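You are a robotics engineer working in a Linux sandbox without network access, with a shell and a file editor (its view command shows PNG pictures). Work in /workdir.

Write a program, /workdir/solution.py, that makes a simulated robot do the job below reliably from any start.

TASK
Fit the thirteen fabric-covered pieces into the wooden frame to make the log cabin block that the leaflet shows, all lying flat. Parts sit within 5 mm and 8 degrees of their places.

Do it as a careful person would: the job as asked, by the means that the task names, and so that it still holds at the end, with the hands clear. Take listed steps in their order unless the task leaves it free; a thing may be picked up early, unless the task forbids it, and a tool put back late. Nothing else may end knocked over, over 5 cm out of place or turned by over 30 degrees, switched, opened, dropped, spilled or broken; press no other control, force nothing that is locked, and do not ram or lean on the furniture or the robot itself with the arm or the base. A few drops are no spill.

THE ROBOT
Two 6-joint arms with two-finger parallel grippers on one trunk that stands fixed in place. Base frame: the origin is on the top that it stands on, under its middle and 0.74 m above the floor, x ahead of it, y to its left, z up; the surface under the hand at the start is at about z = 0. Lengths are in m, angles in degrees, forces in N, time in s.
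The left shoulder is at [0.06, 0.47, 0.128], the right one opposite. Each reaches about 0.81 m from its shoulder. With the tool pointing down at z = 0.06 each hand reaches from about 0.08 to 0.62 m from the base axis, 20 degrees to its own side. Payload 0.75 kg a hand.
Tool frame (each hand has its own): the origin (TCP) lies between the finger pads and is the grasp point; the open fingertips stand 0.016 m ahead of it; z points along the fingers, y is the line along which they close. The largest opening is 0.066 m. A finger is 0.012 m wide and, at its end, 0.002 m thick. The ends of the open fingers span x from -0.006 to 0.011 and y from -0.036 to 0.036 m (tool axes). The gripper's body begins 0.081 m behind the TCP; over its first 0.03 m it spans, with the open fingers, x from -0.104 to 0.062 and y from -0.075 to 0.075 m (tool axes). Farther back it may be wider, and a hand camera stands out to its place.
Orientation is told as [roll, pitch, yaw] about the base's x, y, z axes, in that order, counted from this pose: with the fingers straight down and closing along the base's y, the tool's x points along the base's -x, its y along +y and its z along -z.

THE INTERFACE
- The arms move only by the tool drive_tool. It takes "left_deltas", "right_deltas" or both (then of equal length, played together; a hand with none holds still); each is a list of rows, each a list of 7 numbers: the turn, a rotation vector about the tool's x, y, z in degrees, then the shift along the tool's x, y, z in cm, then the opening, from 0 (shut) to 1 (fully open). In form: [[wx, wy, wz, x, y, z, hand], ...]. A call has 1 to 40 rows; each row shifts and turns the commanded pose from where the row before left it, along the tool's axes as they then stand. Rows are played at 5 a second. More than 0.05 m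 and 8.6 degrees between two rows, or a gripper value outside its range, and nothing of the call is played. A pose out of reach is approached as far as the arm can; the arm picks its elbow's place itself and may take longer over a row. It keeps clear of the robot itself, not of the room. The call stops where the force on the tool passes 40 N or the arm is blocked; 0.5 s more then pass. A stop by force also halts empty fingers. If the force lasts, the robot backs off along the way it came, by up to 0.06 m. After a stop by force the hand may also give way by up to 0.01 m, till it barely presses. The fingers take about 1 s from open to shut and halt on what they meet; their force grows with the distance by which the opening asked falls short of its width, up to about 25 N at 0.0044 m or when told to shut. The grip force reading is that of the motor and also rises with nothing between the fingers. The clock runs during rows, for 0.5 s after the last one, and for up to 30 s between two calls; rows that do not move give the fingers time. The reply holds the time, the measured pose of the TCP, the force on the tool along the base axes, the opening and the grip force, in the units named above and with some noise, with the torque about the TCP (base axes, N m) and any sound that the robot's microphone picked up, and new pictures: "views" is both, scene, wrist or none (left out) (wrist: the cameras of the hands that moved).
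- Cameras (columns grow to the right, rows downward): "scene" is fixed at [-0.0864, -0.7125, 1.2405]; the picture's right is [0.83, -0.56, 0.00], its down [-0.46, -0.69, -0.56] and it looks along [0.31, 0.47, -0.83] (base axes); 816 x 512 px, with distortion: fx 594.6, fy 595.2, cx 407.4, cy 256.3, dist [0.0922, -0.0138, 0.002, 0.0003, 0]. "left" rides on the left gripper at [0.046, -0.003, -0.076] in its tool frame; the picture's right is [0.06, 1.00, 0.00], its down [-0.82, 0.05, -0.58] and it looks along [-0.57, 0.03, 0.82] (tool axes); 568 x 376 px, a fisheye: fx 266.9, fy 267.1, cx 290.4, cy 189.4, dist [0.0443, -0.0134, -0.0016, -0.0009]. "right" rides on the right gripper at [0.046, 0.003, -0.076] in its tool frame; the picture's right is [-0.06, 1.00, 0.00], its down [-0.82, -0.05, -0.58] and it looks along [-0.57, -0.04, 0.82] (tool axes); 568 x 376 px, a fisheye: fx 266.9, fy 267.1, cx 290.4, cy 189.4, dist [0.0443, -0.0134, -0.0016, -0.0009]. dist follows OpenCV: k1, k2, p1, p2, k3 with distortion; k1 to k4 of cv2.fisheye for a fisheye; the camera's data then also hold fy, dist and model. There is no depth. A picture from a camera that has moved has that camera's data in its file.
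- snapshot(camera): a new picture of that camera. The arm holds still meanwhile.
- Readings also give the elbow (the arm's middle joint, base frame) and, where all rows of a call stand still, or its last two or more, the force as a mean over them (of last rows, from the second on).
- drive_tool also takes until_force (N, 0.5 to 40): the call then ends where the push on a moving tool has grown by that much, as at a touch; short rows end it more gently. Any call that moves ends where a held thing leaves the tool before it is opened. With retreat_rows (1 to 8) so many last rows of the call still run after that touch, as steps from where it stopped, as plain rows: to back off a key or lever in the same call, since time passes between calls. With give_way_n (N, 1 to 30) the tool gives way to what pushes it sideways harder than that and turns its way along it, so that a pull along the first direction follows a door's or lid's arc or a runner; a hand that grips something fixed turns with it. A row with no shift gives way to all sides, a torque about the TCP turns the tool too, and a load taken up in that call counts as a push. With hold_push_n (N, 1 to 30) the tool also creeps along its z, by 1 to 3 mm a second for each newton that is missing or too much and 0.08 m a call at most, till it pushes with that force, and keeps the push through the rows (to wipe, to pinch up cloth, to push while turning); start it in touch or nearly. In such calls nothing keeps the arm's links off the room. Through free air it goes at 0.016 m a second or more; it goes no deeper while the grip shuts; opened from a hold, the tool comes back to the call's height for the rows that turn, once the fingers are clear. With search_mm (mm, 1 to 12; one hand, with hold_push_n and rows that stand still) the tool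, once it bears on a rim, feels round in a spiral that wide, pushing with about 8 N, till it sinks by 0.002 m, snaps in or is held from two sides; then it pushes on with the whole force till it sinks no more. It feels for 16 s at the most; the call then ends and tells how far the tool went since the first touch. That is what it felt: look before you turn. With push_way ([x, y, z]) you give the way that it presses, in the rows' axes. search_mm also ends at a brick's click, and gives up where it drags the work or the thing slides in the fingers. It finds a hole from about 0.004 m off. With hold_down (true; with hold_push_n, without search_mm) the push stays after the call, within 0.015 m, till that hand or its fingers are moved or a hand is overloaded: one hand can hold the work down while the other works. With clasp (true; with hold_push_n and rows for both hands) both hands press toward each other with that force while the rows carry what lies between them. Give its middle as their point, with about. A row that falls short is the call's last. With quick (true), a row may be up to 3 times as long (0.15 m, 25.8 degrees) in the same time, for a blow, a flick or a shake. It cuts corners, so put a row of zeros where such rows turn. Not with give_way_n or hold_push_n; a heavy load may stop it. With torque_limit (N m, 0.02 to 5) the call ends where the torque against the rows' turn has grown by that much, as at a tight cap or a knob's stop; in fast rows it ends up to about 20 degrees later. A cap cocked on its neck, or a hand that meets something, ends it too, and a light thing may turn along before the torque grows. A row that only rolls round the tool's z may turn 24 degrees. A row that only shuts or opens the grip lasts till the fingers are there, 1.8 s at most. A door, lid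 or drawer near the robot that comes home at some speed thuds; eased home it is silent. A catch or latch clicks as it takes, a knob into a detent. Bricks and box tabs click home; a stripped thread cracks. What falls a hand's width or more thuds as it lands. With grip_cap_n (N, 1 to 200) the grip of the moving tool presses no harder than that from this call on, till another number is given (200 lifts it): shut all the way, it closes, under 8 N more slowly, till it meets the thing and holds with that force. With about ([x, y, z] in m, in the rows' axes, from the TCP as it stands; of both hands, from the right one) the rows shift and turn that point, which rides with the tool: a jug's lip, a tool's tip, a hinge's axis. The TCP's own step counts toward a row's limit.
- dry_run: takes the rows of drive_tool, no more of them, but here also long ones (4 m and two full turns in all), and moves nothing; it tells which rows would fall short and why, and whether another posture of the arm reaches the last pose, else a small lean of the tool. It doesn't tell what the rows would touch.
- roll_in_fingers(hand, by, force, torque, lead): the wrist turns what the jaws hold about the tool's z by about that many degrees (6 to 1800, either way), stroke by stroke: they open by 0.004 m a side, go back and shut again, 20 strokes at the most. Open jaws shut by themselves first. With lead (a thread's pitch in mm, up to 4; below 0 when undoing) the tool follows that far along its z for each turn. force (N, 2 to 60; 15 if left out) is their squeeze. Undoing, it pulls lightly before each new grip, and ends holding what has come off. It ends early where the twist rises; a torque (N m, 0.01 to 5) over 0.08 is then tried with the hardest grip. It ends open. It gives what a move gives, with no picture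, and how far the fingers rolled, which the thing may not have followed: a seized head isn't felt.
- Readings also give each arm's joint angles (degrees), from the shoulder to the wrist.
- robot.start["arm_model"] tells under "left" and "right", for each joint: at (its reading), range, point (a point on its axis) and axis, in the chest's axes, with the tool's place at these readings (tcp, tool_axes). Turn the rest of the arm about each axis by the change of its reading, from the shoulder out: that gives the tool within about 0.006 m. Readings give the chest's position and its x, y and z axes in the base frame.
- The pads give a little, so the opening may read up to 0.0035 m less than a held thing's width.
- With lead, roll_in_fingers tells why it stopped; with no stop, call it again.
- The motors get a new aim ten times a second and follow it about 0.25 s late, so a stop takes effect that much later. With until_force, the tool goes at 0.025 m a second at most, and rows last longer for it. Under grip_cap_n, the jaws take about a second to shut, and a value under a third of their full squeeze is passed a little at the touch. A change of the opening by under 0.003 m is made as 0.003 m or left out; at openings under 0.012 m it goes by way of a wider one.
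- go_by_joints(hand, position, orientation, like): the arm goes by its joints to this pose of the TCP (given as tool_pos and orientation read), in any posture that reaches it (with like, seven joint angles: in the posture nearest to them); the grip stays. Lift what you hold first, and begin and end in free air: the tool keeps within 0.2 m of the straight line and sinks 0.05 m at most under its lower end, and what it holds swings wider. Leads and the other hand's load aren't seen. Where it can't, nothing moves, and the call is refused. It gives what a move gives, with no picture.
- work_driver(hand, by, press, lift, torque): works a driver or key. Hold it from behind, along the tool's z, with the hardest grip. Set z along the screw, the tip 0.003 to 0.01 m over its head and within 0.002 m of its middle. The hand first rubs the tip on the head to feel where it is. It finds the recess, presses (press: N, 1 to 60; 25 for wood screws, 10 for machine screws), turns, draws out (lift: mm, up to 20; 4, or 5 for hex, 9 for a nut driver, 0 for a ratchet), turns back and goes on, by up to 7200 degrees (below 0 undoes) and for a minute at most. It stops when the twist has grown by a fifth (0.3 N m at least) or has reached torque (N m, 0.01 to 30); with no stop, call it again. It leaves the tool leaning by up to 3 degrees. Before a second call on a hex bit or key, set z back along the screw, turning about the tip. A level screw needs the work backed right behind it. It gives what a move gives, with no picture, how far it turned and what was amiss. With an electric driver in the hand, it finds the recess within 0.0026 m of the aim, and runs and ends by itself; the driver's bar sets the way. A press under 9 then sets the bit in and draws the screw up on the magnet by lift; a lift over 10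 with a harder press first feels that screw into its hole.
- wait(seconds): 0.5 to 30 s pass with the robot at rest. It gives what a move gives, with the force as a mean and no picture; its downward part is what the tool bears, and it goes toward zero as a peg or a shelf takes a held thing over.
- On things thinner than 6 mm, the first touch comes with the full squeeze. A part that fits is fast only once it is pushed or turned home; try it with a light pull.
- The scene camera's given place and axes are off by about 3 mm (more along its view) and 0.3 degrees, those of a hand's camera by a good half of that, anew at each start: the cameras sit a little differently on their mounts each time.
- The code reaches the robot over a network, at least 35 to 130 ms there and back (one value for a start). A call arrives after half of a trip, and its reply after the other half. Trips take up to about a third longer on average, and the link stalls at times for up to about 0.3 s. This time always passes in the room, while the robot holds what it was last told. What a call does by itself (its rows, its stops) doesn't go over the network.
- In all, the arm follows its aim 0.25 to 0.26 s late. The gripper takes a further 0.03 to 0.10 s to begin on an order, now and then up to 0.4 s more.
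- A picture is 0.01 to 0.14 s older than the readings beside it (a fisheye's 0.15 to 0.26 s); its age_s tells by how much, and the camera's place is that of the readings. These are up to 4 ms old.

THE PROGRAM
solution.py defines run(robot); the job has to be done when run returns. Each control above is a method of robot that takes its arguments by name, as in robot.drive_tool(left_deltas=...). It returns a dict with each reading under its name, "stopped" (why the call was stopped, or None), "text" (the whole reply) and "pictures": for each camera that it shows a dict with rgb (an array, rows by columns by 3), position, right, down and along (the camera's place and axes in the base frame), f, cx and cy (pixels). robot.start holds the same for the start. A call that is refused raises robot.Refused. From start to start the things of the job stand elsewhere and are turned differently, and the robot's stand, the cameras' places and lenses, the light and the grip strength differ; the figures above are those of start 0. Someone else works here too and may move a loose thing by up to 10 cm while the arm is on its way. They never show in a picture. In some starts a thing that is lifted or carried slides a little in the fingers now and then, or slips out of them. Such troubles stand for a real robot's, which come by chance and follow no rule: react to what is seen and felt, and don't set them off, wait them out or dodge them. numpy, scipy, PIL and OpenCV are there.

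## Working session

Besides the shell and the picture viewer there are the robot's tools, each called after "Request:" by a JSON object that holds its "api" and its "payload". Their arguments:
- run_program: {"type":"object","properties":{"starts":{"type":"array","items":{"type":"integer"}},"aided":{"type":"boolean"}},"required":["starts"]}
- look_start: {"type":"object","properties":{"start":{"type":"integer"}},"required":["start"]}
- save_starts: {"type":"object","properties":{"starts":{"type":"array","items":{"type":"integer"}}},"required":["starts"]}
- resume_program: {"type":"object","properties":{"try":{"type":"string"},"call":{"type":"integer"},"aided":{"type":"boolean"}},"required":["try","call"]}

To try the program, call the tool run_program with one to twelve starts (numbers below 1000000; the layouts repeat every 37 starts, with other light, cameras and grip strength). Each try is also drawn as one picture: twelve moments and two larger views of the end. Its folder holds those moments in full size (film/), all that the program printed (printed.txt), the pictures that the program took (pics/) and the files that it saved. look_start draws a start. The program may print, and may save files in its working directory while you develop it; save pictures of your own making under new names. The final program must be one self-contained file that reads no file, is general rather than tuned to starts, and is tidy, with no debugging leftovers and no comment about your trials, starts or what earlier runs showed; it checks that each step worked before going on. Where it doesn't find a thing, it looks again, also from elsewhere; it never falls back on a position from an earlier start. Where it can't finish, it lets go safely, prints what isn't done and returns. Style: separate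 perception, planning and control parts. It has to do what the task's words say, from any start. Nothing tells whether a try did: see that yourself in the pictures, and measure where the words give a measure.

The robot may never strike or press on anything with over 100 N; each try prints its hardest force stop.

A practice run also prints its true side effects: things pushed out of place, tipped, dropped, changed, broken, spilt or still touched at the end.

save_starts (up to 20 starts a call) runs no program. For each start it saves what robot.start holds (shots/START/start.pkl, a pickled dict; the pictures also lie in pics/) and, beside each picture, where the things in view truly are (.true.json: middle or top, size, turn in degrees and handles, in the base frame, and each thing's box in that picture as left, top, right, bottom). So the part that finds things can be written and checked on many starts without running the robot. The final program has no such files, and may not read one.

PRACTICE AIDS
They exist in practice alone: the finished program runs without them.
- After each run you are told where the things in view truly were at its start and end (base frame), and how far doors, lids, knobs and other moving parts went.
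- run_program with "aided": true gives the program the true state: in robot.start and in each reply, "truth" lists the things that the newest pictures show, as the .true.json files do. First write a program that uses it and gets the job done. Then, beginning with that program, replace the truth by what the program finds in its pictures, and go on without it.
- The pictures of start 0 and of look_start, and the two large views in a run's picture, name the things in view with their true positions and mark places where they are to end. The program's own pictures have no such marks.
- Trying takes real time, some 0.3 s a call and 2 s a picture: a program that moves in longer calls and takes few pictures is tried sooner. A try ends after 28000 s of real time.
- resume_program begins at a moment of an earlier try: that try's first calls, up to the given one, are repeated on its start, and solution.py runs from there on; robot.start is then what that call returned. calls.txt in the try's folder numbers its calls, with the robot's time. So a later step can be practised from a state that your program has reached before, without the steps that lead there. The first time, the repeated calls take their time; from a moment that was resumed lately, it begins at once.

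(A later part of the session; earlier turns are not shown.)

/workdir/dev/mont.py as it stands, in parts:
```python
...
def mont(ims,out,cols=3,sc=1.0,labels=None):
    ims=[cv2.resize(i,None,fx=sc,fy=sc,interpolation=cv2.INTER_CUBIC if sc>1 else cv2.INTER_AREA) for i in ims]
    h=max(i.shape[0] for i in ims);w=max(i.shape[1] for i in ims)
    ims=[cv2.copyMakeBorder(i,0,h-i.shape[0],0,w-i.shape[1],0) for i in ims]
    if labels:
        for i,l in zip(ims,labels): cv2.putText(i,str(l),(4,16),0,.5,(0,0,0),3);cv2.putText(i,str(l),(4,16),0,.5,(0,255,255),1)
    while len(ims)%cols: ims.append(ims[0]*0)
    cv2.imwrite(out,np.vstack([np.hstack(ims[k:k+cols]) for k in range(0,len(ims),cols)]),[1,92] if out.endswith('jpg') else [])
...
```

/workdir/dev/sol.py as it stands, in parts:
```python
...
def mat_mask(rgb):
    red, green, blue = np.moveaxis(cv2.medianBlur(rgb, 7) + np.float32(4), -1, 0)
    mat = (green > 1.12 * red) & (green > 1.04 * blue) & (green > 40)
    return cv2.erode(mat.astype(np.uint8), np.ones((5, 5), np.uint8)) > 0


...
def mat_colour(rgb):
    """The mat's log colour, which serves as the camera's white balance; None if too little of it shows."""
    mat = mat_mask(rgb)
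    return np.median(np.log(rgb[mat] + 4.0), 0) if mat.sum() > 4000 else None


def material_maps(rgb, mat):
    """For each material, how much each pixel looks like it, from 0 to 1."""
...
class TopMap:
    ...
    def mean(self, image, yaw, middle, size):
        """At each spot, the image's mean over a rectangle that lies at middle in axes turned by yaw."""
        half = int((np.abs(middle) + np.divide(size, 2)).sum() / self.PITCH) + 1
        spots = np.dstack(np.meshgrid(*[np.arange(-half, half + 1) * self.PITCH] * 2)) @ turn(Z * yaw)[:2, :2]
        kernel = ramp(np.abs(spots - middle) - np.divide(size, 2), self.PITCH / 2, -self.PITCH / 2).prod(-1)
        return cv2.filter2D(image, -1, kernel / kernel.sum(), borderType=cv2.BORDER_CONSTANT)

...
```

Request:
{"api": "run_program", "payload": {"starts": [1032,1033,1002,1003,1004]}}

```text
start 1032: the program ran to its end; ended at 827 s after 562 calls; force stops 0; side effects: none; picture: runs/022_start1032/film.png
truly, at the start (base frame, m): block frame middle [0.315, -0.025, 0.01], turned -92.0 degrees; fabric square middle [0.481, -0.073, 0.01], turned 171.0 degrees; fabric square middle [0.382, -0.222, 0.016], turned -62.0 degrees; short fabric log middle [0.514, 0.374, 0.01], turned 171.0 degrees; short fabric log middle [0.321, -0.399, 0.016], turned -93.0 degrees; short fabric log middle [0.214, 0.172, 0.01], turned -73.0 degrees; short fabric log middle [0.455, -0.316, 0.016], turned 13.0 degrees; long fabric log middle [0.126, -0.252, 0.01], turned 42.0 degrees; long fabric log middle [0.265, -0.312, 0.016], turned 70.0 degrees; long fabric log middle [0.379, -0.364, 0.016], turned -93.0 degrees; long fabric log middle [0.534, 0.256, 0.01], turned 177.0 degrees; long fabric log middle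 [0.328, -0.264, 0.016], turned -93.0 degrees; long fabric log middle [0.385, 0.162, 0.016], turned 21.0 degrees; long fabric log middle [0.097, 0.255, 0.01], turned -136.0 degrees; small design board middle [0.34, 0.235, 0.003], turned -90.0 degrees; large design board middle [0.354, -0.308, 0.003], turned -93.0 degrees
truly, at the end (base frame, m): block frame middle [0.315, -0.026, 0.01], turned -92.0 degrees; fabric square middle [0.314, -0.026, 0.02], turned 87.0 degrees; fabric square middle [0.315, -0.052, 0.02], turned 87.0 degrees; short fabric log middle [0.289, -0.036, 0.02], turned 88.0 degrees; short fabric log middle [0.303, 0.001, 0.02], turned -2.0 degrees; short fabric log middle [0.341, -0.026, 0.02], turned -92.0 degrees; short fabric log middle [0.312, -0.076, 0.02], turned 178.0 degrees; long fabric log middle [0.264, -0.036, 0.02], turned 88.0 degrees; long fabric log middle [0.305, 0.026, 0.02], turned 178.0 degrees; long fabric log middle [0.366, -0.027, 0.02], turned -92.0 degrees; long fabric log middle [0.312, -0.101, 0.02], turned 178.0 degrees; long fabric log middle [0.239, -0.035, 0.02], turned -92.0 degrees; long fabric log middle [0.305, 0.05, 0.02], turned -2.0 degrees; long fabric log middle [0.391, -0.029, 0.02], turned -92.0 degrees; large design board middle [0.354, -0.308, 0.003], turned -93.0 degrees; small design board middle [0.34, 0.235, 0.003], turned -90.0 degrees

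start 1033: the program ran to its end; ended at 2314 s after 1383 calls; force stops 0; side effects: none; picture: runs/022_start1033/film.png
truly, at the start (base frame, m): block frame middle [0.33, -0.04, 0.01], turned -90.0 degrees; fabric square middle [0.258, 0.339, 0.016], turned 18.0 degrees; fabric square middle [0.112, -0.126, 0.01], turned -137.0 degrees; short fabric log middle [0.129, 0.297, 0.01], turned -70.0 degrees; short fabric log middle [0.354, -0.27, 0.016], turned 102.0 degrees; short fabric log middle [0.298, 0.332, 0.016], turned 90.0 degrees; short fabric log middle [0.528, -0.32, 0.01], turned -66.0 degrees; long fabric log middle [0.109, -0.246, 0.01], turned 98.0 degrees; long fabric log middle [0.256, -0.248, 0.016], turned -90.0 degrees; long fabric log middle [0.428, -0.262, 0.016], turned 117.0 degrees; long fabric log middle [0.389, 0.271, 0.016], turned 81.0 degrees; long fabric log middle [0.312, -0.273, 0.016], turned -90.0 degrees; long fabric log middle [0.465, 0.428, 0.01], turned -34.0 degrees; long fabric log middle [0.111, 0.147, 0.01], turned -169.0 degrees; small design board middle [0.34, 0.235, 0.003], turned -90.0 degrees; log cabin leaflet middle [0.597, -0.033, 0.133], turned -87.0 degrees
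truly, at the end (base frame, m): block frame middle [0.331, -0.039, 0.01], turned -91.0 degrees; fabric square middle [0.258, 0.339, 0.016], turned 18.0 degrees; fabric square middle [0.112, -0.126, 0.01], turned -137.0 degrees; short fabric log middle [0.129, 0.297, 0.01], turned -70.0 degrees; short fabric log middle [0.354, -0.27, 0.016], turned 102.0 degrees; short fabric log middle [0.298, 0.332, 0.016], turned 90.0 degrees; short fabric log middle [0.528, -0.32, 0.01], turned -66.0 degrees; long fabric log middle [0.281, -0.051, 0.02], turned 90.0 degrees; long fabric log middle [0.319, 0.011, 0.02], turned -1.0 degrees; long fabric log middle [0.382, -0.039, 0.02], turned 89.0 degrees; long fabric log middle [0.331, -0.114, 0.02], turned -1.0 degrees; long fabric log middle [0.256, -0.051, 0.02], turned -91.0 degrees; long fabric log middle [0.32, 0.037, 0.02], turned 180.0 degrees; long fabric log middle [0.406, -0.039, 0.02], turned -91.0 degrees; large design board middle [0.34, -0.315, 0.003], turned -90.0 degrees; yellow t-shirt middle [0.521, -0.622, -0.001], its own corners (two of the hem, then the upper outer ends) [[0.289, -0.459, 0.002], [0.289, -0.792, 0.002], [0.633, -0.804, -0.087], [0.636, -0.373, 0.003]], the middle of its top edge [0.724, -0.625, 0.002], 100% lying open
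Trying again with the yellow 4-cell piece: it is not where it was expected.
Trying again with the yellow 4-cell piece: it is not where it was expected.
Trying again with the yellow 4-cell piece: it is not where it was expected.
Trying again with the yellow 4-cell piece: it is not where it was expected.
Trying again with the yellow 4-cell piece: it is not where it was expected.
Trying again with the yellow 4-cell piece: it is not where it was expected.
Trying again with the yellow 4-cell piece: it is not where it was expected.
Trying again with the yellow 4-cell piece: it is not where it was expected.
Trying again with the yellow 3-cell piece: it is not where it was expected.
Trying again with the yellow 3-cell piece: it is not where it was expected.
Trying again with the yellow 3-cell piece: it is not where it was expected.
Trying again with the yellow 3-cell piece: it is not where it was expected.
Trying again with the yellow 3-cell piece: it is not where it was expected.
Trying again with the yellow 3-cell piece: it is not where it was expected.
Trying again with the yellow 3-cell piece: it is not where it was expected.
Trying again with the yellow 3-cell piece: it is not where it was expected.
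Trying again with the yellow 3-cell piece: it is not where it was expected.
Trying again with the yellow 3-cell piece: it is not where it was expected.
Trying again with the yellow 3-cell piece: it is not where it was expected.
Trying again with the yellow 3-cell piece: it is not where it was expected.
Not fitted: yellow 3-cell piece, teal 3-cell piece, teal 2-cell piece, white 2-cell piece, white 1-cell piece, red 1-cell piece

start 1002: the program ran to its end; ended at 935 s after 641 calls; force stops 0; side effects: none; picture: runs/022_start1002/film.png
truly, at the start (base frame, m): block frame middle [0.319, 0.045, 0.01], turned -91.0 degrees; fabric square middle [0.393, 0.344, 0.016], turned 145.0 degrees; fabric square middle [0.406, -0.173, 0.016], turned 68.0 degrees; short fabric log middle [0.176, 0.296, 0.01], turned -161.0 degrees; short fabric log middle [0.301, -0.306, 0.016], turned -89.0 degrees; short fabric log middle [0.427, 0.273, 0.014], turned 115.0 degrees; short fabric log middle [0.324, -0.183, 0.016], turned -38.0 degrees; long fabric log middle [0.206, -0.388, 0.01], turned -58.0 degrees; long fabric log middle [0.204, -0.162, 0.015], turned 31.0 degrees; long fabric log middle [0.475, -0.13, 0.01], turned 93.0 degrees; long fabric log middle [0.512, 0.451, 0.01], turned 72.0 degrees; long fabric log middle [0.14, -0.034, 0.01], turned -77.0 degrees; long fabric log middle [0.479, 0.028, 0.01], turned -86.0 degrees; long fabric log middle [0.261, 0.371, 0.016], turned -85.0 degrees; large design board middle [0.328, -0.214, 0.003], turned -89.0 degrees; small design board middle [0.327, 0.307, 0.003], turned -85.0 degrees
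truly, at the end (base frame, m): block frame middle [0.319, 0.043, 0.01], turned -91.0 degrees; fabric square middle [0.319, 0.044, 0.02], turned 1.0 degrees; fabric square middle [0.319, 0.017, 0.02], turned 88.0 degrees; short fabric log middle [0.293, 0.032, 0.02], turned 89.0 degrees; short fabric log middle [0.306, 0.07, 0.02], turned -1.0 degrees; short fabric log middle [0.345, 0.043, 0.02], turned 89.0 degrees; short fabric log middle [0.319, -0.007, 0.02], turned -1.0 degrees; long fabric log middle [0.268, 0.031, 0.02], turned -91.0 degrees; long fabric log middle [0.307, 0.094, 0.02], turned -1.0 degrees; long fabric log middle [0.37, 0.042, 0.02], turned 89.0 degrees; long fabric log middle [0.318, -0.032, 0.02], turned 179.0 degrees; long fabric log middle [0.243, 0.033, 0.02], turned -91.0 degrees; long fabric log middle [0.308, 0.119, 0.02], turned 179.0 degrees; long fabric log middle [0.394, 0.042, 0.02], turned -91.0 degrees; small design board middle [0.327, 0.307, 0.003], turned -85.0 degrees; yellow t-shirt middle [0.521, -0.522, -0.001], its own corners (two of the hem, then the upper outer ends) [[0.289, -0.359, 0.002], [0.289, -0.692, 0.002], [0.633, -0.704, -0.087], [0.636, -0.273, 0.003]], the middle of its top edge [0.724, -0.525, 0.002], 100% lying open
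Trying again with the purple 4-cell piece: it is not where it was expected.

start 1003: the program ran to its end; ended at 811 s after 568 calls; force stops 0; side effects: none; picture: runs/022_start1003/film.png
truly, at the start (base frame, m): block frame middle [0.322, -0.032, 0.01], turned -93.0 degrees; fabric square middle [0.166, 0.088, 0.01], turned -41.0 degrees; fabric square middle [0.423, -0.318, 0.016], turned 97.0 degrees; short fabric log middle [0.483, 0.248, 0.01], turned -43.0 degrees; short fabric log middle [0.321, -0.407, 0.016], turned -91.0 degrees; short fabric log middle [0.34, 0.155, 0.016], turned -90.0 degrees; short fabric log middle [0.435, -0.202, 0.016], turned -14.0 degrees; long fabric log middle [0.131, -0.221, 0.01], turned -1.0 degrees; long fabric log middle [0.224, -0.279, 0.015], turned 168.0 degrees; long fabric log middle [0.378, -0.37, 0.016], turned -91.0 degrees; long fabric log middle [0.418, 0.33, 0.016], turned -2.0 degrees; long fabric log middle [0.317, -0.243, 0.016], turned -85.0 degrees; long fabric log middle [0.396, 0.193, 0.016], turned -90.0 degrees; long fabric log middle [0.221, 0.351, 0.01], turned 75.0 degrees; small design board middle [0.34, 0.235, 0.003], turned -90.0 degrees; large design board middle [0.35, -0.315, 0.003], turned -91.0 degrees
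truly, at the end (base frame, m): block frame middle [0.322, -0.033, 0.01], turned -94.0 degrees; fabric square middle [0.323, -0.032, 0.02], turned 176.0 degrees; fabric square middle [0.322, -0.059, 0.02], turned -94.0 degrees; short fabric log middle [0.296, -0.042, 0.02], turned -94.0 degrees; short fabric log middle [0.311, -0.005, 0.02], turned -4.0 degrees; short fabric log middle [0.349, -0.034, 0.02], turned -94.0 degrees; short fabric log middle [0.32, -0.083, 0.02], turned -4.0 degrees; long fabric log middle [0.271, -0.042, 0.02], turned -94.0 degrees; long fabric log middle [0.314, 0.019, 0.02], turned 176.0 degrees; long fabric log middle [0.373, -0.036, 0.02], turned -94.0 degrees; long fabric log middle [0.317, -0.108, 0.02], turned 176.0 degrees; long fabric log middle [0.246, -0.04, 0.02], turned -94.0 degrees; long fabric log middle [0.315, 0.044, 0.02], turned 176.0 degrees; long fabric log middle [0.398, -0.038, 0.02], turned -94.0 degrees; large design board middle [0.35, -0.315, 0.003], turned -91.0 degrees; small design board middle [0.34, 0.235, 0.003], turned -90.0 degrees

start 1004: the program ran to its end; ended at 916 s after 628 calls; force stops 0; side effects: none; picture: runs/022_start1004/film.png
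truly, at the start (base frame, m): block frame middle [0.33, 0.06, 0.01], turned -90.0 degrees; fabric square middle [0.095, -0.014, 0.01], turned 133.0 degrees; fabric square middle [0.469, -0.033, 0.01], turned 122.0 degrees; short fabric log middle [0.449, 0.266, 0.013], turned 143.0 degrees; short fabric log middle [0.312, -0.307, 0.016], turned -90.0 degrees; short fabric log middle [0.221, 0.367, 0.013], turned 179.0 degrees; short fabric log middle [0.465, -0.21, 0.015], turned 162.0 degrees; long fabric log middle [0.233, -0.098, 0.016], turned -17.0 degrees; long fabric log middle [0.147, -0.146, 0.01], turned -84.0 degrees; long fabric log middle [0.368, -0.27, 0.016], turned -90.0 degrees; long fabric log middle [0.107, 0.282, 0.01], turned 147.0 degrees; long fabric log middle [0.312, -0.173, 0.016], turned -90.0 degrees; long fabric log middle [0.334, 0.237, 0.016], turned -150.0 degrees; long fabric log middle [0.33, 0.536, 0.01], turned -148.0 degrees; large design board middle [0.34, -0.215, 0.003], turned -90.0 degrees; small design board middle [0.34, 0.335, 0.003], turned -90.0 degrees
truly, at the end (base frame, m): block frame middle [0.331, 0.06, 0.01], turned -90.0 degrees; fabric square middle [0.332, 0.059, 0.02], turned 90.0 degrees; fabric square middle [0.33, 0.034, 0.02], turned 180.0 degrees; short fabric log middle [0.305, 0.048, 0.02], turned 90.0 degrees; short fabric log middle [0.318, 0.087, 0.02], turned 180.0 degrees; short fabric log middle [0.358, 0.06, 0.02], turned 90.0 degrees; short fabric log middle [0.331, 0.01, 0.02], turned 180.0 degrees; long fabric log middle [0.281, 0.048, 0.02], turned -90.0 degrees; long fabric log middle [0.318, 0.111, 0.02], turned 0.0 degrees; long fabric log middle [0.382, 0.06, 0.02], turned -90.0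 degrees; long fabric log middle [0.332, -0.015, 0.02], turned 0.0 degrees; long fabric log middle [0.256, 0.048, 0.02], turned -90.0 degrees; long fabric log middle [0.319, 0.136, 0.02], turned 180.0 degrees; long fabric log middle [0.407, 0.06, 0.02], turned 90.0 degrees; small design board middle [0.34, 0.335, 0.003], turned -90.0 degrees; yellow t-shirt middle [0.521, -0.522, -0.001], its own corners (two of the hem, then the upper outer ends) [[0.289, -0.359, 0.002], [0.289, -0.692, 0.002], [0.633, -0.704, -0.087], [0.636, -0.273, 0.003]], the middle of its top edge [0.724, -0.525, 0.002], 100% lying open
Could not go on: fell short.
```

```bash
cd /workdir; ls runs/022_start1033/pics | wc -l; grep -n "" runs/022_start1033/calls.txt | sed -n '300,360p' | cut -c1-110; tail -30 runs/022_start1004/calls.txt | cut -c1-200; cat dev/mont.py
```

```text
844
300:300 472.2 s drive_tool
301:301 473.8 s drive_tool
302:302 475.0 s drive_tool
303:303 475.8 s drive_tool
304:304 476.6 s drive_tool
305:305 477.5 s drive_tool
306:306 478.3 s drive_tool
307:307 479.1 s drive_tool
308:308 479.2 s snapshot
309:309 480.5 s drive_tool
310:310 482.1 s drive_tool
311:311 483.4 s drive_tool
312:312 483.5 s snapshot
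313:313 483.7 s dry_run
314:314 485.5 s drive_tool
315:315 485.6 s snapshot
316:316 486.4 s dry_run
317:317 492.0 s drive_tool
318:318 492.1 s snapshot
319:319 494.0 s drive_tool
320:320 494.1 s snapshot
321:321 496.6 s drive_tool
322:322 496.7 s snapshot
323:323 498.1 s drive_tool
324:324 499.2 s drive_tool
325:325 501.2 s drive_tool
326:326 501.3 s snapshot
327:327 502.5 s dry_run
328:328 506.3 s drive_tool
329:329 506.4 s snapshot
330:330 508.1 s drive_tool
331:331 508.2 s snapshot
332:332 509.9 s drive_tool
333:333 512.3 s drive_tool
334:334 514.1 s drive_tool
335:335 515.8 s drive_tool
336:336 517.4 s drive_tool
337:337 519.2 s drive_tool
338:338 520.0 s drive_tool
339:339 520.8 s drive_tool
340:340 521.6 s drive_tool
341:341 521.8 s snapshot
342:342 523.0 s drive_tool
343:343 524.6 s drive_tool
344:344 526.0 s drive_tool
345:345 526.2 s snapshot
346:346 526.4 s dry_run
347:347 528.2 s drive_tool
348:348 528.3 s snapshot
349:349 530.1 s dry_run
350:350 537.0 s drive_tool
351:351 537.1 s dry_run
352:352 542.5 s drive_tool
353:353 542.6 s snapshot
354:354 542.8 s dry_run
355:355 545.2 s drive_tool
356:356 545.4 s snapshot
357:357 545.6 s dry_run
358:358 549.0 s drive_tool
359:359 549.1 s snapshot
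360:360 549.3 s dry_run
599 865.0 s drive_tool
600 865.8 s drive_tool
601 867.0 s drive_tool
602 868.1 s drive_tool
603 869.0 s drive_tool
604 869.1 s snapshot
605 870.4 s drive_tool
606 872.0 s drive_tool
607 873.1 s drive_tool
608 873.2 s snapshot
609 873.4 s dry_run
610 875.0 s drive_tool
611 875.1 s snapshot
612 875.7 s dry_run
613 884.4 s drive_tool
614 884.5 s dry_run
615 890.2 s drive_tool
616 890.3 s snapshot
617 890.5 s dry_run
618 892.3 s drive_tool
619 892.3 s snapshot
620 892.5 s dry_run
621 898.5 s drive_tool
622 898.6 s dry_run
623 906.5 s drive_tool
624 906.5 s snapshot
625 906.7 s dry_run
626 908.1 s drive_tool
627 908.2 s dry_run
628 916.4 s drive_tool
import sys,cv2,numpy as np
def mont(ims,out,cols=3,sc=1.0,labels=None):
    ims=[cv2.resize(i,None,fx=sc,fy=sc,interpolation=cv2.INTER_CUBIC if sc>1 else cv2.INTER_AREA) for i in ims]
    h=max(i.shape[0] for i in ims);w=max(i.shape[1] for i in ims)
    ims=[cv2.copyMakeBorder(i,0,h-i.shape[0],0,w-i.shape[1],0) for i in ims]
    if labels:
        for i,l in zip(ims,labels): cv2.putText(i,str(l),(4,16),0,.5,(0,0,0),3);cv2.putText(i,str(l),(4,16),0,.5,(0,255,255),1)
    while len(ims)%cols: ims.append(ims[0]*0)
    cv2.imwrite(out,np.vstack([np.hstack(ims[k:k+cols]) for k in range(0,len(ims),cols)]),[1,92] if out.endswith('jpg') else [])
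if __name__=='__main__':
    fs=sys.argv[3:]
    mont([cv2.imread(f) for f in fs],'/workdir/v/a.jpg',int(sys.argv[1]),float(sys.argv[2]),[f.split('/')[-1][:-4] for f in fs])
```

```bash
cd /workdir; rm -f v/a.jpg; ls runs/022_start1033/pics | grep png | sed -n '85,135p' | tr '\n' ' '; cd runs/022_start1033/pics; python3 /workdir/dev/mont.py 3 0.8 345_*.png 348_*.png $(ls *.png | awk -F_ '$1>383 && $1<420' | head -7)
```

```text
1175_right.png 1178_right.png 1181_right.png 1185_right.png 1187_right.png 1192_left.png 1195_left.png 1198_left.png 1201_left.png 1204_left.png 1207_left.png 1210_right.png 1213_right.png 1216_right.png 1219_right.png 1222_right.png 1225_right.png 1228_right.png 1230_right.png 1235_left.png 1238_left.png 123_left.png 1241_left.png 1245_left.png 1248_left.png 1251_left.png 1254_right.png 1257_right.png 125_left.png 1260_right.png 1263_right.png 1266_right.png 1269_right.png 1272_right.png 1274_right.png 1279_left.png 127_left.png 1282_left.png 1285_left.png 1288_left.png 1291_left.png 1294_left.png 1297_right.png 1300_right.png 1303_right.png 1306_right.png 1309_right.png 1313_right.png 1316_right.png 1318_right.png 1323_left.png [ WARN:0@0.006] global loadsave.cpp:275 findDecoder imread_('345_*.png'): can't open/read file: check file path/integrity
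[ WARN:0@0.006] global loadsave.cpp:275 findDecoder imread_('348_*.png'): can't open/read file: check file path/integrity
Traceback (most recent call last):
  File "/workdir/dev/mont.py", line 12, in <module>
    mont([cv2.imread(f) for f in fs],'/workdir/v/a.jpg',int(sys.argv[1]),float(sys.argv[2]),[f.split('/')[-1][:-4] for f in fs])
    ~~~~^^^^^^^^^^^^^^^^^^^^^^^^^^^^^^^^^^^^^^^^^^^^^^^^^^^^^^^^^^^^^^^^^^^^^^^^^^^^^^^^^^^^^^^^^^^^^^^^^^^^^^^^^^^^^^^^^^^^^^^^
  File "/workdir/dev/mont.py", line 3, in mont
    ims=[cv2.resize(i,None,fx=sc,fy=sc,interpolation=cv2.INTER_CUBIC if sc>1 else cv2.INTER_AREA) for i in ims]
         ~~~~~~~~~~^^^^^^^^^^^^^^^^^^^^^^^^^^^^^^^^^^^^^^^^^^^^^^^^^^^^^^^^^^^^^^^^^^^^^^^^^^^^^^
cv2.error: OpenCV(4.12.0) /io/opencv/modules/imgproc/src/resize.cpp:4208: error: (-215:Assertion failed) !ssize.empty() in function 'resize'
```

View /workdir/v/a.jpg

```text
The path /workdir/v/a.jpg does not exist. Please provide a valid path.
```

```bash
cd /workdir/runs/022_start1033/pics; ls *.png | sort -n | awk -F_ '$1>335 && $1<440' | tr '\n' ' '; python3 /workdir/dev/mont.py 3 0.8 $(ls *.png | sort -n | awk -F_ '$1>343 && $1<440' | sed -n '1,2p;15,21p')
```

```text
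347_right.png 351_right.png 354_right.png 357_right.png 359_right.png 361_right.png 365_right.png 369_right.png 371_right.png 381_right.png 385_right.png 388_right.png 394_left.png 397_left.png 400_left.png 403_left.png 406_left.png 409_left.png 413_right.png 416_right.png 419_right.png 422_right.png 425_right.png 428_right.png 432_left.png 435_left.png 438_left.png 
```

View /workdir/v/a.jpg

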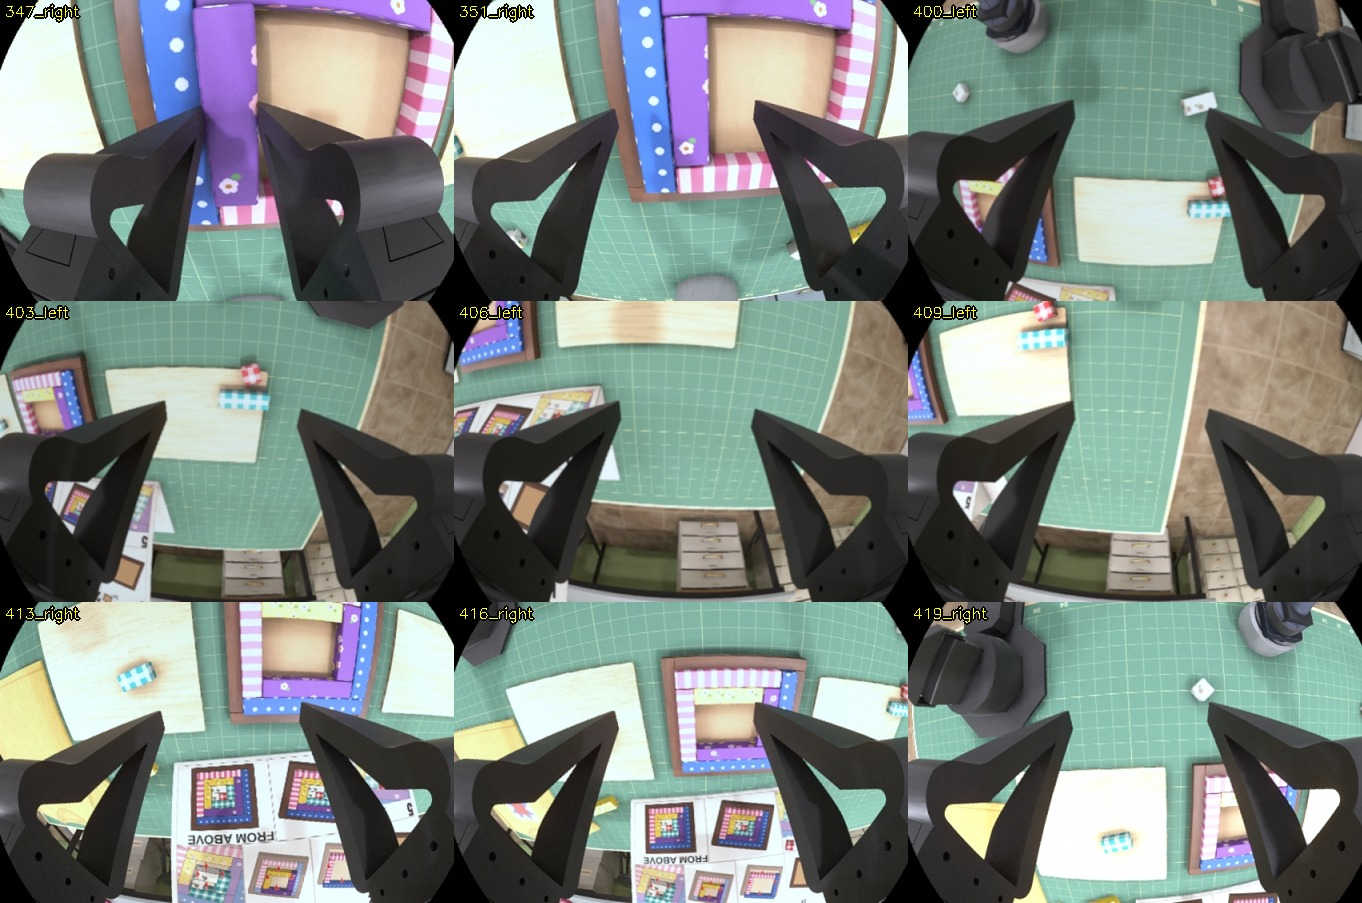

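```bash
cd /workdir/runs/022_start1033/pics; rm -f /workdir/v/a.jpg; ls *.png | sort -n | awk -F_ '$1>900 && $1<1010' | tr '\n' ' '; python3 /workdir/dev/mont.py 3 0.8 357_right.png 361_right.png 365_right.png 371_right.png 385_right.png 388_right.png 1228_right.png 1230_right.png 1222_right.png
```

```text
901_right.png 904_right.png 907_right.png 910_right.png 913_right.png 916_right.png 918_right.png 923_left.png 926_left.png 929_left.png 932_left.png 936_left.png 939_left.png 942_right.png 945_right.png 948_right.png 951_right.png 954_right.png 957_right.png 960_right.png 962_right.png 965_right.png 967_right.png 973_left.png 976_left.png 979_left.png 982_left.png 985_left.png 988_left.png 991_right.png 994_right.png 997_right.png 1000_right.png 1003_right.png 1006_right.png 1009_right.png 
```

View /workdir/v/a.jpg

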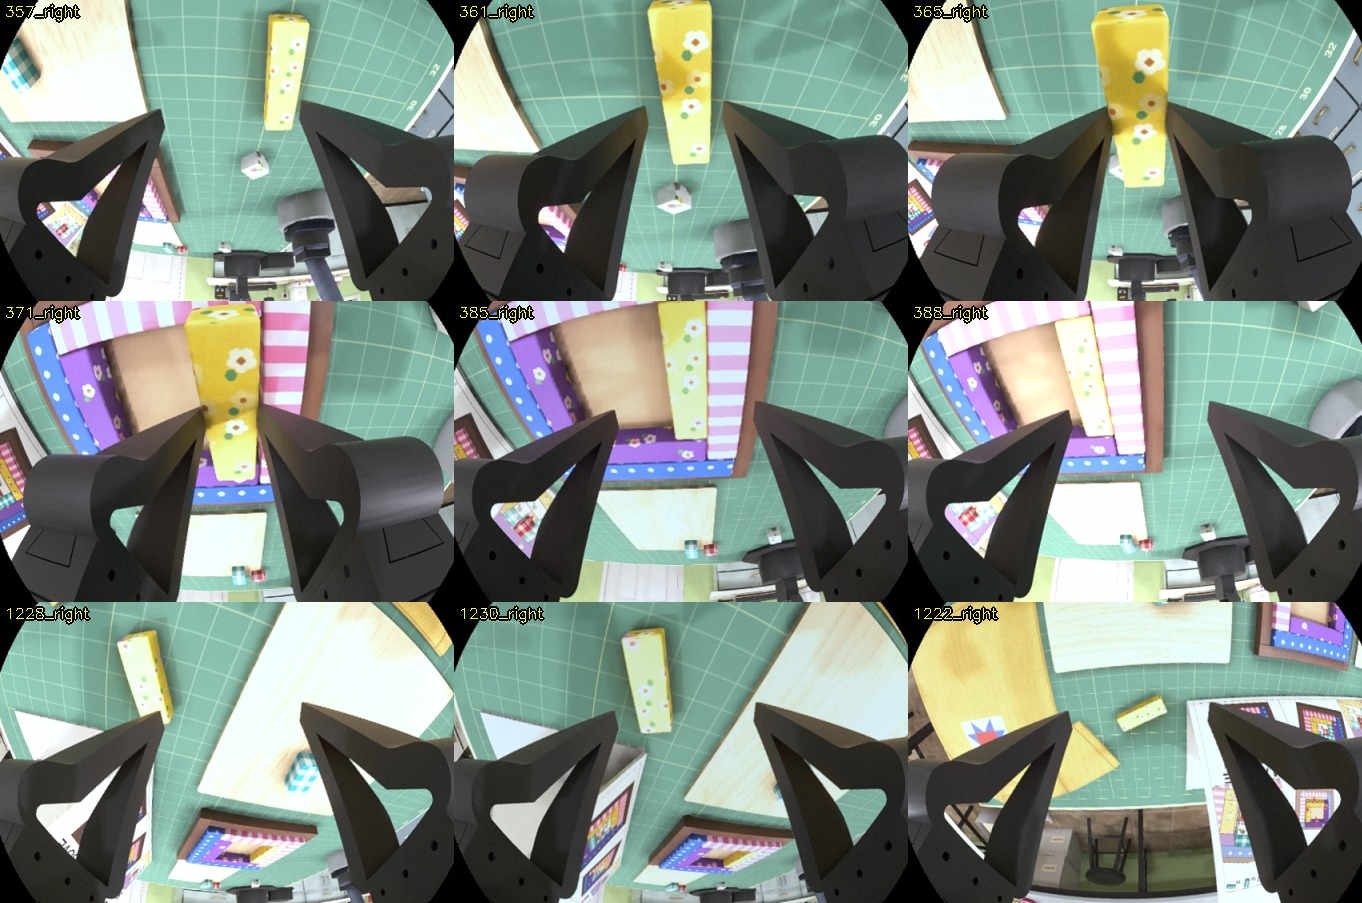

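```bash
cd /workdir/dev; ls; ls ../shots | tr '\n' ' '; ls ../shots/0 ../shots/0/pics; python3 - <<'E'
import cv2,numpy as np,sol
for n,pts in (('1230',[(240,90),(242,140),(450,120),(500,60),(330,100)]),('385',[(285,30),(290,80),(295,150),(200,90),(345,85),(345,100)]),('361',[(280,40),(295,170)]),('1222',[(290,140),(100,150),(300,40)])):
    im=cv2.imread('/workdir/runs/022_start1033/pics/%s_right.png'%n)[...,::-1].copy();mat=sol.mat_colour(im);m=sol.material_maps(im,mat)
    print(n,np.exp(mat)-4)
    for x,y in pts:
        c=np.median(im[y-2:y+3,x-2:x+3].reshape(-1,3),0);l=np.log(c+4)-mat-sol.WHITE_OVER_MAT
        print('  ',x,y,c,'sat %.2f hue %.0f light %.2f'%(np.hypot(l[0]-l[1],l[2]-l[1]),np.degrees(np.arctan2(l[2]-l[1],l[0]-l[1])),(np.log(c+4)-mat).mean()),{k:round(float(v[y,x]),1) for k,v in m.items() if v[y,x]>.1})
E
```

```text
__pycache__
an1.py
an2.py
an3.py
an4.py
an5.py
an6.py
body.py
build.py
cam.py
common.py
data.py
dims.py
dims2.py
dump.py
e1.py
e70.py
e71.py
e72.py
ed.py
exp1.py
exp2.py
exp_body.py
explib.py
final.py
grid.py
kin.py
m1.py
mksets.py
mont.py
moved.py
pt.py
rec.py
replay.py
sets.py
show
sol.py
sumr.py
t1.py
t10.py
t11.py
t12.py
t13.py
t14.py
t15.py
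t16.py
t17.py
t18.py
t19.py
t2.py
t20.py
t21.py
t22.py
t23.py
t24.py
t25.py
t26.py
t27.py
t28.py
t29.py
t3.py
t30.py
t31.py
t32.py
t33.py
t34.py
t35.py
t36.py
t37.py
t38.py
t39.py
t4.py
t40.py
t41.py
t42.py
t5.py
t50.py
t51.py
t52.py
t53.py
t6.py
t60.py
t61.py
t62.py
t63.py
t64.py
t65.py
t66.py
t67.py
t7.py
t8.py
t9.py
viz.py
wrap.py
0 1 10 11 12 13 14 15 16 17 18 19 2 20 21 22 23 24 25 26 27 28 29 3 30 31 32 33 34 35 36 4 5 6 7 8 9 ../shots/0:
pics
start.pkl

../shots/0/pics:
000_left.json
000_left.png
000_left.true.json
000_right.json
000_right.png
000_right.true.json
000_scene.json
000_scene.png
000_scene.true.json
1230 [117. 163. 148.]
   240 90 [211. 232. 191.] sat 0.28 hue -102 light 0.39 {'wood': 1.0, 'ground': 1.0, 'light': 0.6}
   242 140 [213. 233. 226.] sat 0.13 hue -116 light 0.45 {'light': 0.7}
   450 120 [213. 233. 226.] sat 0.13 hue -116 light 0.45 {'light': 0.7}
   500 60 [214. 221. 204.] sat 0.16 hue -90 light 0.40 {'wood': 1.0, 'ground': 1.0, 'light': 0.6}
   330 100 [119. 166. 151.] sat 0.34 hue -149 light 0.02 {'mat': 1.0, 'ground': 1.0}
385 [124. 173. 158.]
   285 30 [215. 220. 117.] sat 0.71 hue -89 light 0.16 {'yellow': 1.0, 'light': 0.2}
   290 80 [210. 236. 176.] sat 0.39 hue -102 light 0.31 {'yellow': 0.1, 'wood': 0.9, 'ground': 0.9, 'light': 0.4}
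   295 150 [221. 242. 205.] sat 0.26 hue -102 light 0.38 {'wood': 1.0, 'ground': 1.0, 'light': 0.6}
   200 90 [218. 204. 174.] sat 0.27 hue -68 light 0.27 {'wood': 1.0, 'ground': 1.0, 'light': 0.4}
   345 85 [219. 186. 234.] sat 0.24 hue 35 light 0.34 {'pink': 1.0, 'light': 0.5}
   345 100 [221. 237. 254.] sat 0.04 hue -146 light 0.45 {'white': 1.0, 'light': 0.7}
361 [122. 170. 154.]
   280 40 [237. 224.  98.] sat 0.89 hue -84 light 0.16 {'yellow': 1.0, 'light': 0.2}
   295 170 [244. 255. 192.] sat 0.36 hue -92 light 0.43 {'yellow': 0.5, 'wood': 0.5, 'ground': 0.5, 'light': 0.6}
1222 [133. 183. 166.]
   290 140 [234. 254. 215.] sat 0.26 hue -103 light 0.38 {'wood': 1.0, 'ground': 1.0, 'light': 0.6}
   100 150 [194. 215. 255.] sat 0.12 hue 134 light 0.32 {'white': 0.5, 'light': 0.5}
   300 40 [231. 252. 241.] sat 0.14 hue -117 light 0.41 {'light': 0.6}
```

Request:
{"api": "save_starts", "payload": {"starts": [1033,2000,2001,2002,2003,2004,2005,2006,2007,2008,2009,2010,2011,2012,2013,2014,2015,2016,2017,2018]}}

```text
shots/1033: start.pkl, pics/000_scene.true.json, pics/000_right.true.json, pics/000_left.true.json
shots/2000: start.pkl, pics/000_scene.true.json, pics/000_right.true.json, pics/000_left.true.json
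shots/2001: start.pkl, pics/000_scene.true.json, pics/000_right.true.json, pics/000_left.true.json
shots/2002: start.pkl, pics/000_scene.true.json, pics/000_right.true.json, pics/000_left.true.json
shots/2003: start.pkl, pics/000_scene.true.json, pics/000_right.true.json, pics/000_left.true.json
shots/2004: start.pkl, pics/000_scene.true.json, pics/000_right.true.json, pics/000_left.true.json
shots/2005: start.pkl, pics/000_scene.true.json, pics/000_right.true.json, pics/000_left.true.json
shots/2006: start.pkl, pics/000_scene.true.json, pics/000_right.true.json, pics/000_left.true.json
shots/2007: start.pkl, pics/000_scene.true.json, pics/000_right.true.json, pics/000_left.true.json
shots/2008: start.pkl, pics/000_scene.true.json, pics/000_right.true.json, pics/000_left.true.json
shots/2009: start.pkl, pics/000_scene.true.json, pics/000_right.true.json, pics/000_left.true.json
shots/2010: start.pkl, pics/000_scene.true.json, pics/000_right.true.json, pics/000_left.true.json
shots/2011: start.pkl, pics/000_scene.true.json, pics/000_right.true.json, pics/000_left.true.json
shots/2012: start.pkl, pics/000_scene.true.json, pics/000_right.true.json, pics/000_left.true.json
shots/2013: start.pkl, pics/000_scene.true.json, pics/000_right.true.json, pics/000_left.true.json
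shots/2014: start.pkl, pics/000_scene.true.json, pics/000_right.true.json, pics/000_left.true.json
shots/2015: start.pkl, pics/000_scene.true.json, pics/000_right.true.json, pics/000_left.true.json
shots/2016: start.pkl, pics/000_scene.true.json, pics/000_right.true.json, pics/000_left.true.json
shots/2017: start.pkl, pics/000_scene.true.json, pics/000_right.true.json, pics/000_left.true.json
shots/2018: start.pkl, pics/000_scene.true.json, pics/000_right.true.json, pics/000_left.true.json
```

```bash
cd /workdir/dev; rm -f ../v/a.jpg; python3 - <<'E'
import cv2,numpy as np,sol,glob,os
from mont import mont
rows=[]
for d in glob.glob('/workdir/shots/*'):
    o=[]
    for s in ('left','right'):
        im=cv2.imread(d+'/pics/000_%s.png'%s)[...,::-1].copy();mask=sol.mat_mask(im);g=cv2.medianBlur(im,5)[...,1]
        o+=[np.percentile(g[mask],50),np.percentile(g[mask],95),np.percentile(g,99.5)]
    rows.append((max(o[1]/o[2],o[4]/o[5]),os.path.basename(d),o))
rows.sort(reverse=True)
for r in rows[:14]+rows[-3:]: print('%.2f'%r[0],r[1],np.round(r[2]))
print(np.round([r[0] for r in rows],2))
mont([cv2.imread('/workdir/shots/%s/pics/000_right.png'%r[1]) for r in rows[:9]+rows[-3:]],'/workdir/v/a.jpg',4,.6,[r[1] for r in rows[:9]+rows[-3:]])
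E
```

```text
0.91 13 [179. 189. 255. 211. 232. 255.]
0.85 21 [201. 216. 255. 153. 170. 253.]
0.84 2013 [150. 161. 232. 188. 215. 255.]
0.82 0 [186. 209. 255. 164. 190. 255.]
0.82 2017 [191. 208. 255. 155. 171. 254.]
0.80 1033 [171. 184. 250. 184. 204. 255.]
0.78 22 [163. 184. 235. 136. 155. 228.]
0.78 32 [184. 199. 255. 123. 137. 220.]
0.78 11 [156. 164. 244. 177. 198. 255.]
0.76 1 [179. 194. 255. 142. 159. 234.]
0.76 2003 [180. 193. 255. 174. 189. 255.]
0.74 2008 [169. 188. 255. 120. 131. 207.]
0.72 25 [151. 163. 225. 136. 144. 240.]
0.72 17 [165. 183. 255. 162. 183. 255.]
0.63 9 [130. 142. 232. 124. 142. 226.]
0.62 2 [141. 151. 243. 131. 148. 242.]
0.62 2016 [128. 138. 225. 130. 147. 237.]
[0.91 0.85 0.84 0.82 0.82 0.8  0.78 0.78 0.78 0.76 0.76 0.74 0.72 0.72
 0.71 0.71 0.7  0.7  0.7  0.7  0.7  0.7  0.69 0.69 0.69 0.69 0.68 0.68
 0.68 0.68 0.68 0.68 0.68 0.68 0.68 0.68 0.68 0.67 0.67 0.67 0.67 0.67
 0.66 0.66 0.65 0.65 0.65 0.64 0.64 0.64 0.64 0.64 0.64 0.63 0.63 0.62
 0.62]
```

View /workdir/v/a.jpg

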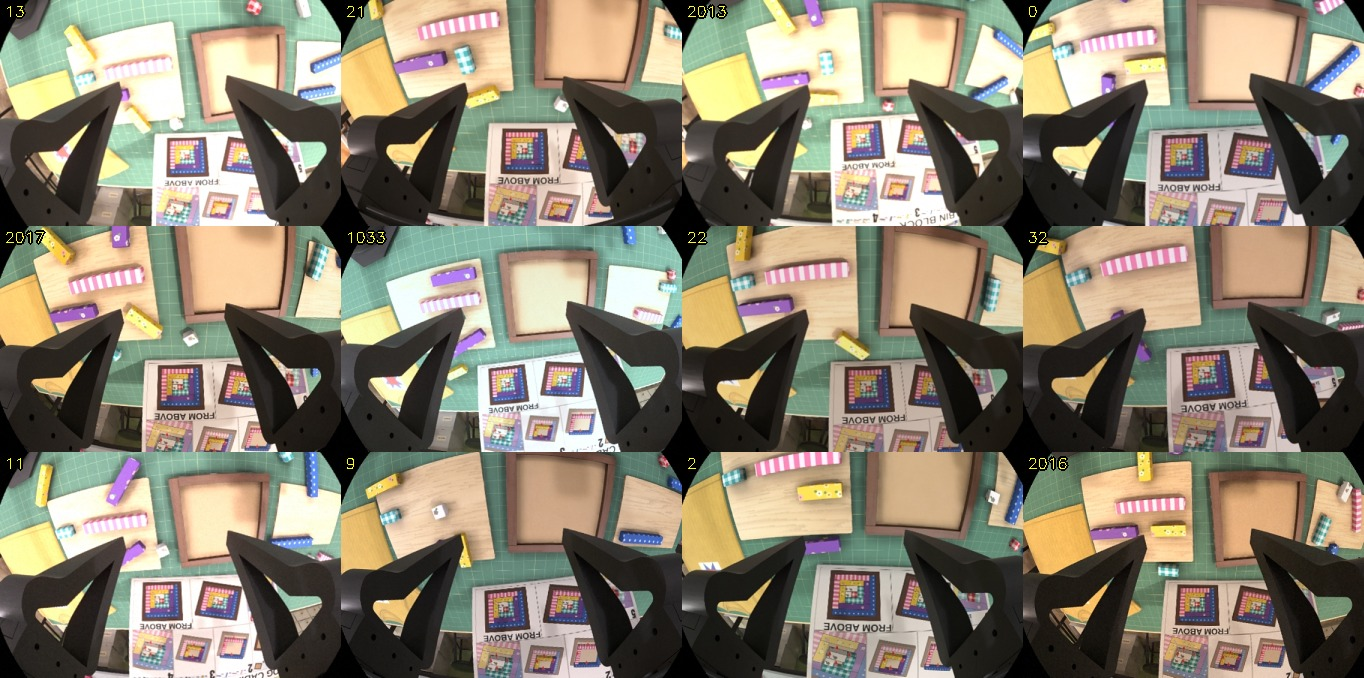

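Request:
{"api": "save_starts", "payload": {"starts": [2019,2020,2021,2022,2023,2024,2025,2026,2027,2028,2029,2030,2031,2032,2033,2034,2035,2036,2037,2038]}}

```text
shots/2019: start.pkl, pics/000_scene.true.json, pics/000_right.true.json, pics/000_left.true.json
shots/2020: start.pkl, pics/000_scene.true.json, pics/000_right.true.json, pics/000_left.true.json
shots/2021: start.pkl, pics/000_scene.true.json, pics/000_right.true.json, pics/000_left.true.json
shots/2022: start.pkl, pics/000_scene.true.json, pics/000_right.true.json, pics/000_left.true.json
shots/2023: start.pkl, pics/000_scene.true.json, pics/000_right.true.json, pics/000_left.true.json
shots/2024: start.pkl, pics/000_scene.true.json, pics/000_right.true.json, pics/000_left.true.json
shots/2025: start.pkl, pics/000_scene.true.json, pics/000_right.true.json, pics/000_left.true.json
shots/2026: start.pkl, pics/000_scene.true.json, pics/000_right.true.json, pics/000_left.true.json
shots/2027: start.pkl, pics/000_scene.true.json, pics/000_right.true.json, pics/000_left.true.json
shots/2028: start.pkl, pics/000_scene.true.json, pics/000_right.true.json, pics/000_left.true.json
shots/2029: start.pkl, pics/000_scene.true.json, pics/000_right.true.json, pics/000_left.true.json
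shots/2030: start.pkl, pics/000_scene.true.json, pics/000_right.true.json, pics/000_left.true.json
shots/2031: start.pkl, pics/000_scene.true.json, pics/000_right.true.json, pics/000_left.true.json
shots/2032: start.pkl, pics/000_scene.true.json, pics/000_right.true.json, pics/000_left.true.json
shots/2033: start.pkl, pics/000_scene.true.json, pics/000_right.true.json, pics/000_left.true.json
shots/2034: start.pkl, pics/000_scene.true.json, pics/000_right.true.json, pics/000_left.true.json
shots/2035: start.pkl, pics/000_scene.true.json, pics/000_right.true.json, pics/000_left.true.json
shots/2036: start.pkl, pics/000_scene.true.json, pics/000_right.true.json, pics/000_left.true.json
shots/2037: start.pkl, pics/000_scene.true.json, pics/000_right.true.json, pics/000_left.true.json
shots/2038: start.pkl, pics/000_scene.true.json, pics/000_right.true.json, pics/000_left.true.json
```

Request:
{"api": "save_starts", "payload": {"starts": [2039,2040,2041,2042,2043,2044,2045,2046,2047,2048,2049,2050,2051,2052,2053,2054,2055,2056,2057,2058]}}

```text
shots/2039: start.pkl, pics/000_scene.true.json, pics/000_right.true.json, pics/000_left.true.json
shots/2040: start.pkl, pics/000_scene.true.json, pics/000_right.true.json, pics/000_left.true.json
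shots/2041: start.pkl, pics/000_scene.true.json, pics/000_right.true.json, pics/000_left.true.json
shots/2042: start.pkl, pics/000_scene.true.json, pics/000_right.true.json, pics/000_left.true.json
shots/2043: start.pkl, pics/000_scene.true.json, pics/000_right.true.json, pics/000_left.true.json
shots/2044: start.pkl, pics/000_scene.true.json, pics/000_right.true.json, pics/000_left.true.json
shots/2045: start.pkl, pics/000_scene.true.json, pics/000_right.true.json, pics/000_left.true.json
shots/2046: start.pkl, pics/000_scene.true.json, pics/000_right.true.json, pics/000_left.true.json
shots/2047: start.pkl, pics/000_scene.true.json, pics/000_right.true.json, pics/000_left.true.json
shots/2048: start.pkl, pics/000_scene.true.json, pics/000_right.true.json, pics/000_left.true.json
shots/2049: start.pkl, pics/000_scene.true.json, pics/000_right.true.json, pics/000_left.true.json
shots/2050: start.pkl, pics/000_scene.true.json, pics/000_right.true.json, pics/000_left.true.json
shots/2051: start.pkl, pics/000_scene.true.json, pics/000_right.true.json, pics/000_left.true.json
shots/2052: start.pkl, pics/000_scene.true.json, pics/000_right.true.json, pics/000_left.true.json
shots/2053: start.pkl, pics/000_scene.true.json, pics/000_right.true.json, pics/000_left.true.json
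shots/2054: start.pkl, pics/000_scene.true.json, pics/000_right.true.json, pics/000_left.true.json
shots/2055: start.pkl, pics/000_scene.true.json, pics/000_right.true.json, pics/000_left.true.json
shots/2056: start.pkl, pics/000_scene.true.json, pics/000_right.true.json, pics/000_left.true.json
shots/2057: start.pkl, pics/000_scene.true.json, pics/000_right.true.json, pics/000_left.true.json
shots/2058: start.pkl, pics/000_scene.true.json, pics/000_right.true.json, pics/000_left.true.json
```

Request:
{"api": "save_starts", "payload": {"starts": [2059,2060,2061,2062,2063,2064,2065,2066,2067,2068,2069,2070,2071,2072,2073,2074,2075,2076,2077,2078]}}

```text
shots/2059: start.pkl, pics/000_scene.true.json, pics/000_right.true.json, pics/000_left.true.json
shots/2060: start.pkl, pics/000_scene.true.json, pics/000_right.true.json, pics/000_left.true.json
shots/2061: start.pkl, pics/000_scene.true.json, pics/000_right.true.json, pics/000_left.true.json
shots/2062: start.pkl, pics/000_scene.true.json, pics/000_right.true.json, pics/000_left.true.json
shots/2063: start.pkl, pics/000_scene.true.json, pics/000_right.true.json, pics/000_left.true.json
shots/2064: start.pkl, pics/000_scene.true.json, pics/000_right.true.json, pics/000_left.true.json
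shots/2065: start.pkl, pics/000_scene.true.json, pics/000_right.true.json, pics/000_left.true.json
shots/2066: start.pkl, pics/000_scene.true.json, pics/000_right.true.json, pics/000_left.true.json
shots/2067: start.pkl, pics/000_scene.true.json, pics/000_right.true.json, pics/000_left.true.json
shots/2068: start.pkl, pics/000_scene.true.json, pics/000_right.true.json, pics/000_left.true.json
shots/2069: start.pkl, pics/000_scene.true.json, pics/000_right.true.json, pics/000_left.true.json
shots/2070: start.pkl, pics/000_scene.true.json, pics/000_right.true.json, pics/000_left.true.json
shots/2071: start.pkl, pics/000_scene.true.json, pics/000_right.true.json, pics/000_left.true.json
shots/2072: start.pkl, pics/000_scene.true.json, pics/000_right.true.json, pics/000_left.true.json
shots/2073: start.pkl, pics/000_scene.true.json, pics/000_right.true.json, pics/000_left.true.json
shots/2074: start.pkl, pics/000_scene.true.json, pics/000_right.true.json, pics/000_left.true.json
shots/2075: start.pkl, pics/000_scene.true.json, pics/000_right.true.json, pics/000_left.true.json
shots/2076: start.pkl, pics/000_scene.true.json, pics/000_right.true.json, pics/000_left.true.json
shots/2077: start.pkl, pics/000_scene.true.json, pics/000_right.true.json, pics/000_left.true.json
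shots/2078: start.pkl, pics/000_scene.true.json, pics/000_right.true.json, pics/000_left.true.json
```

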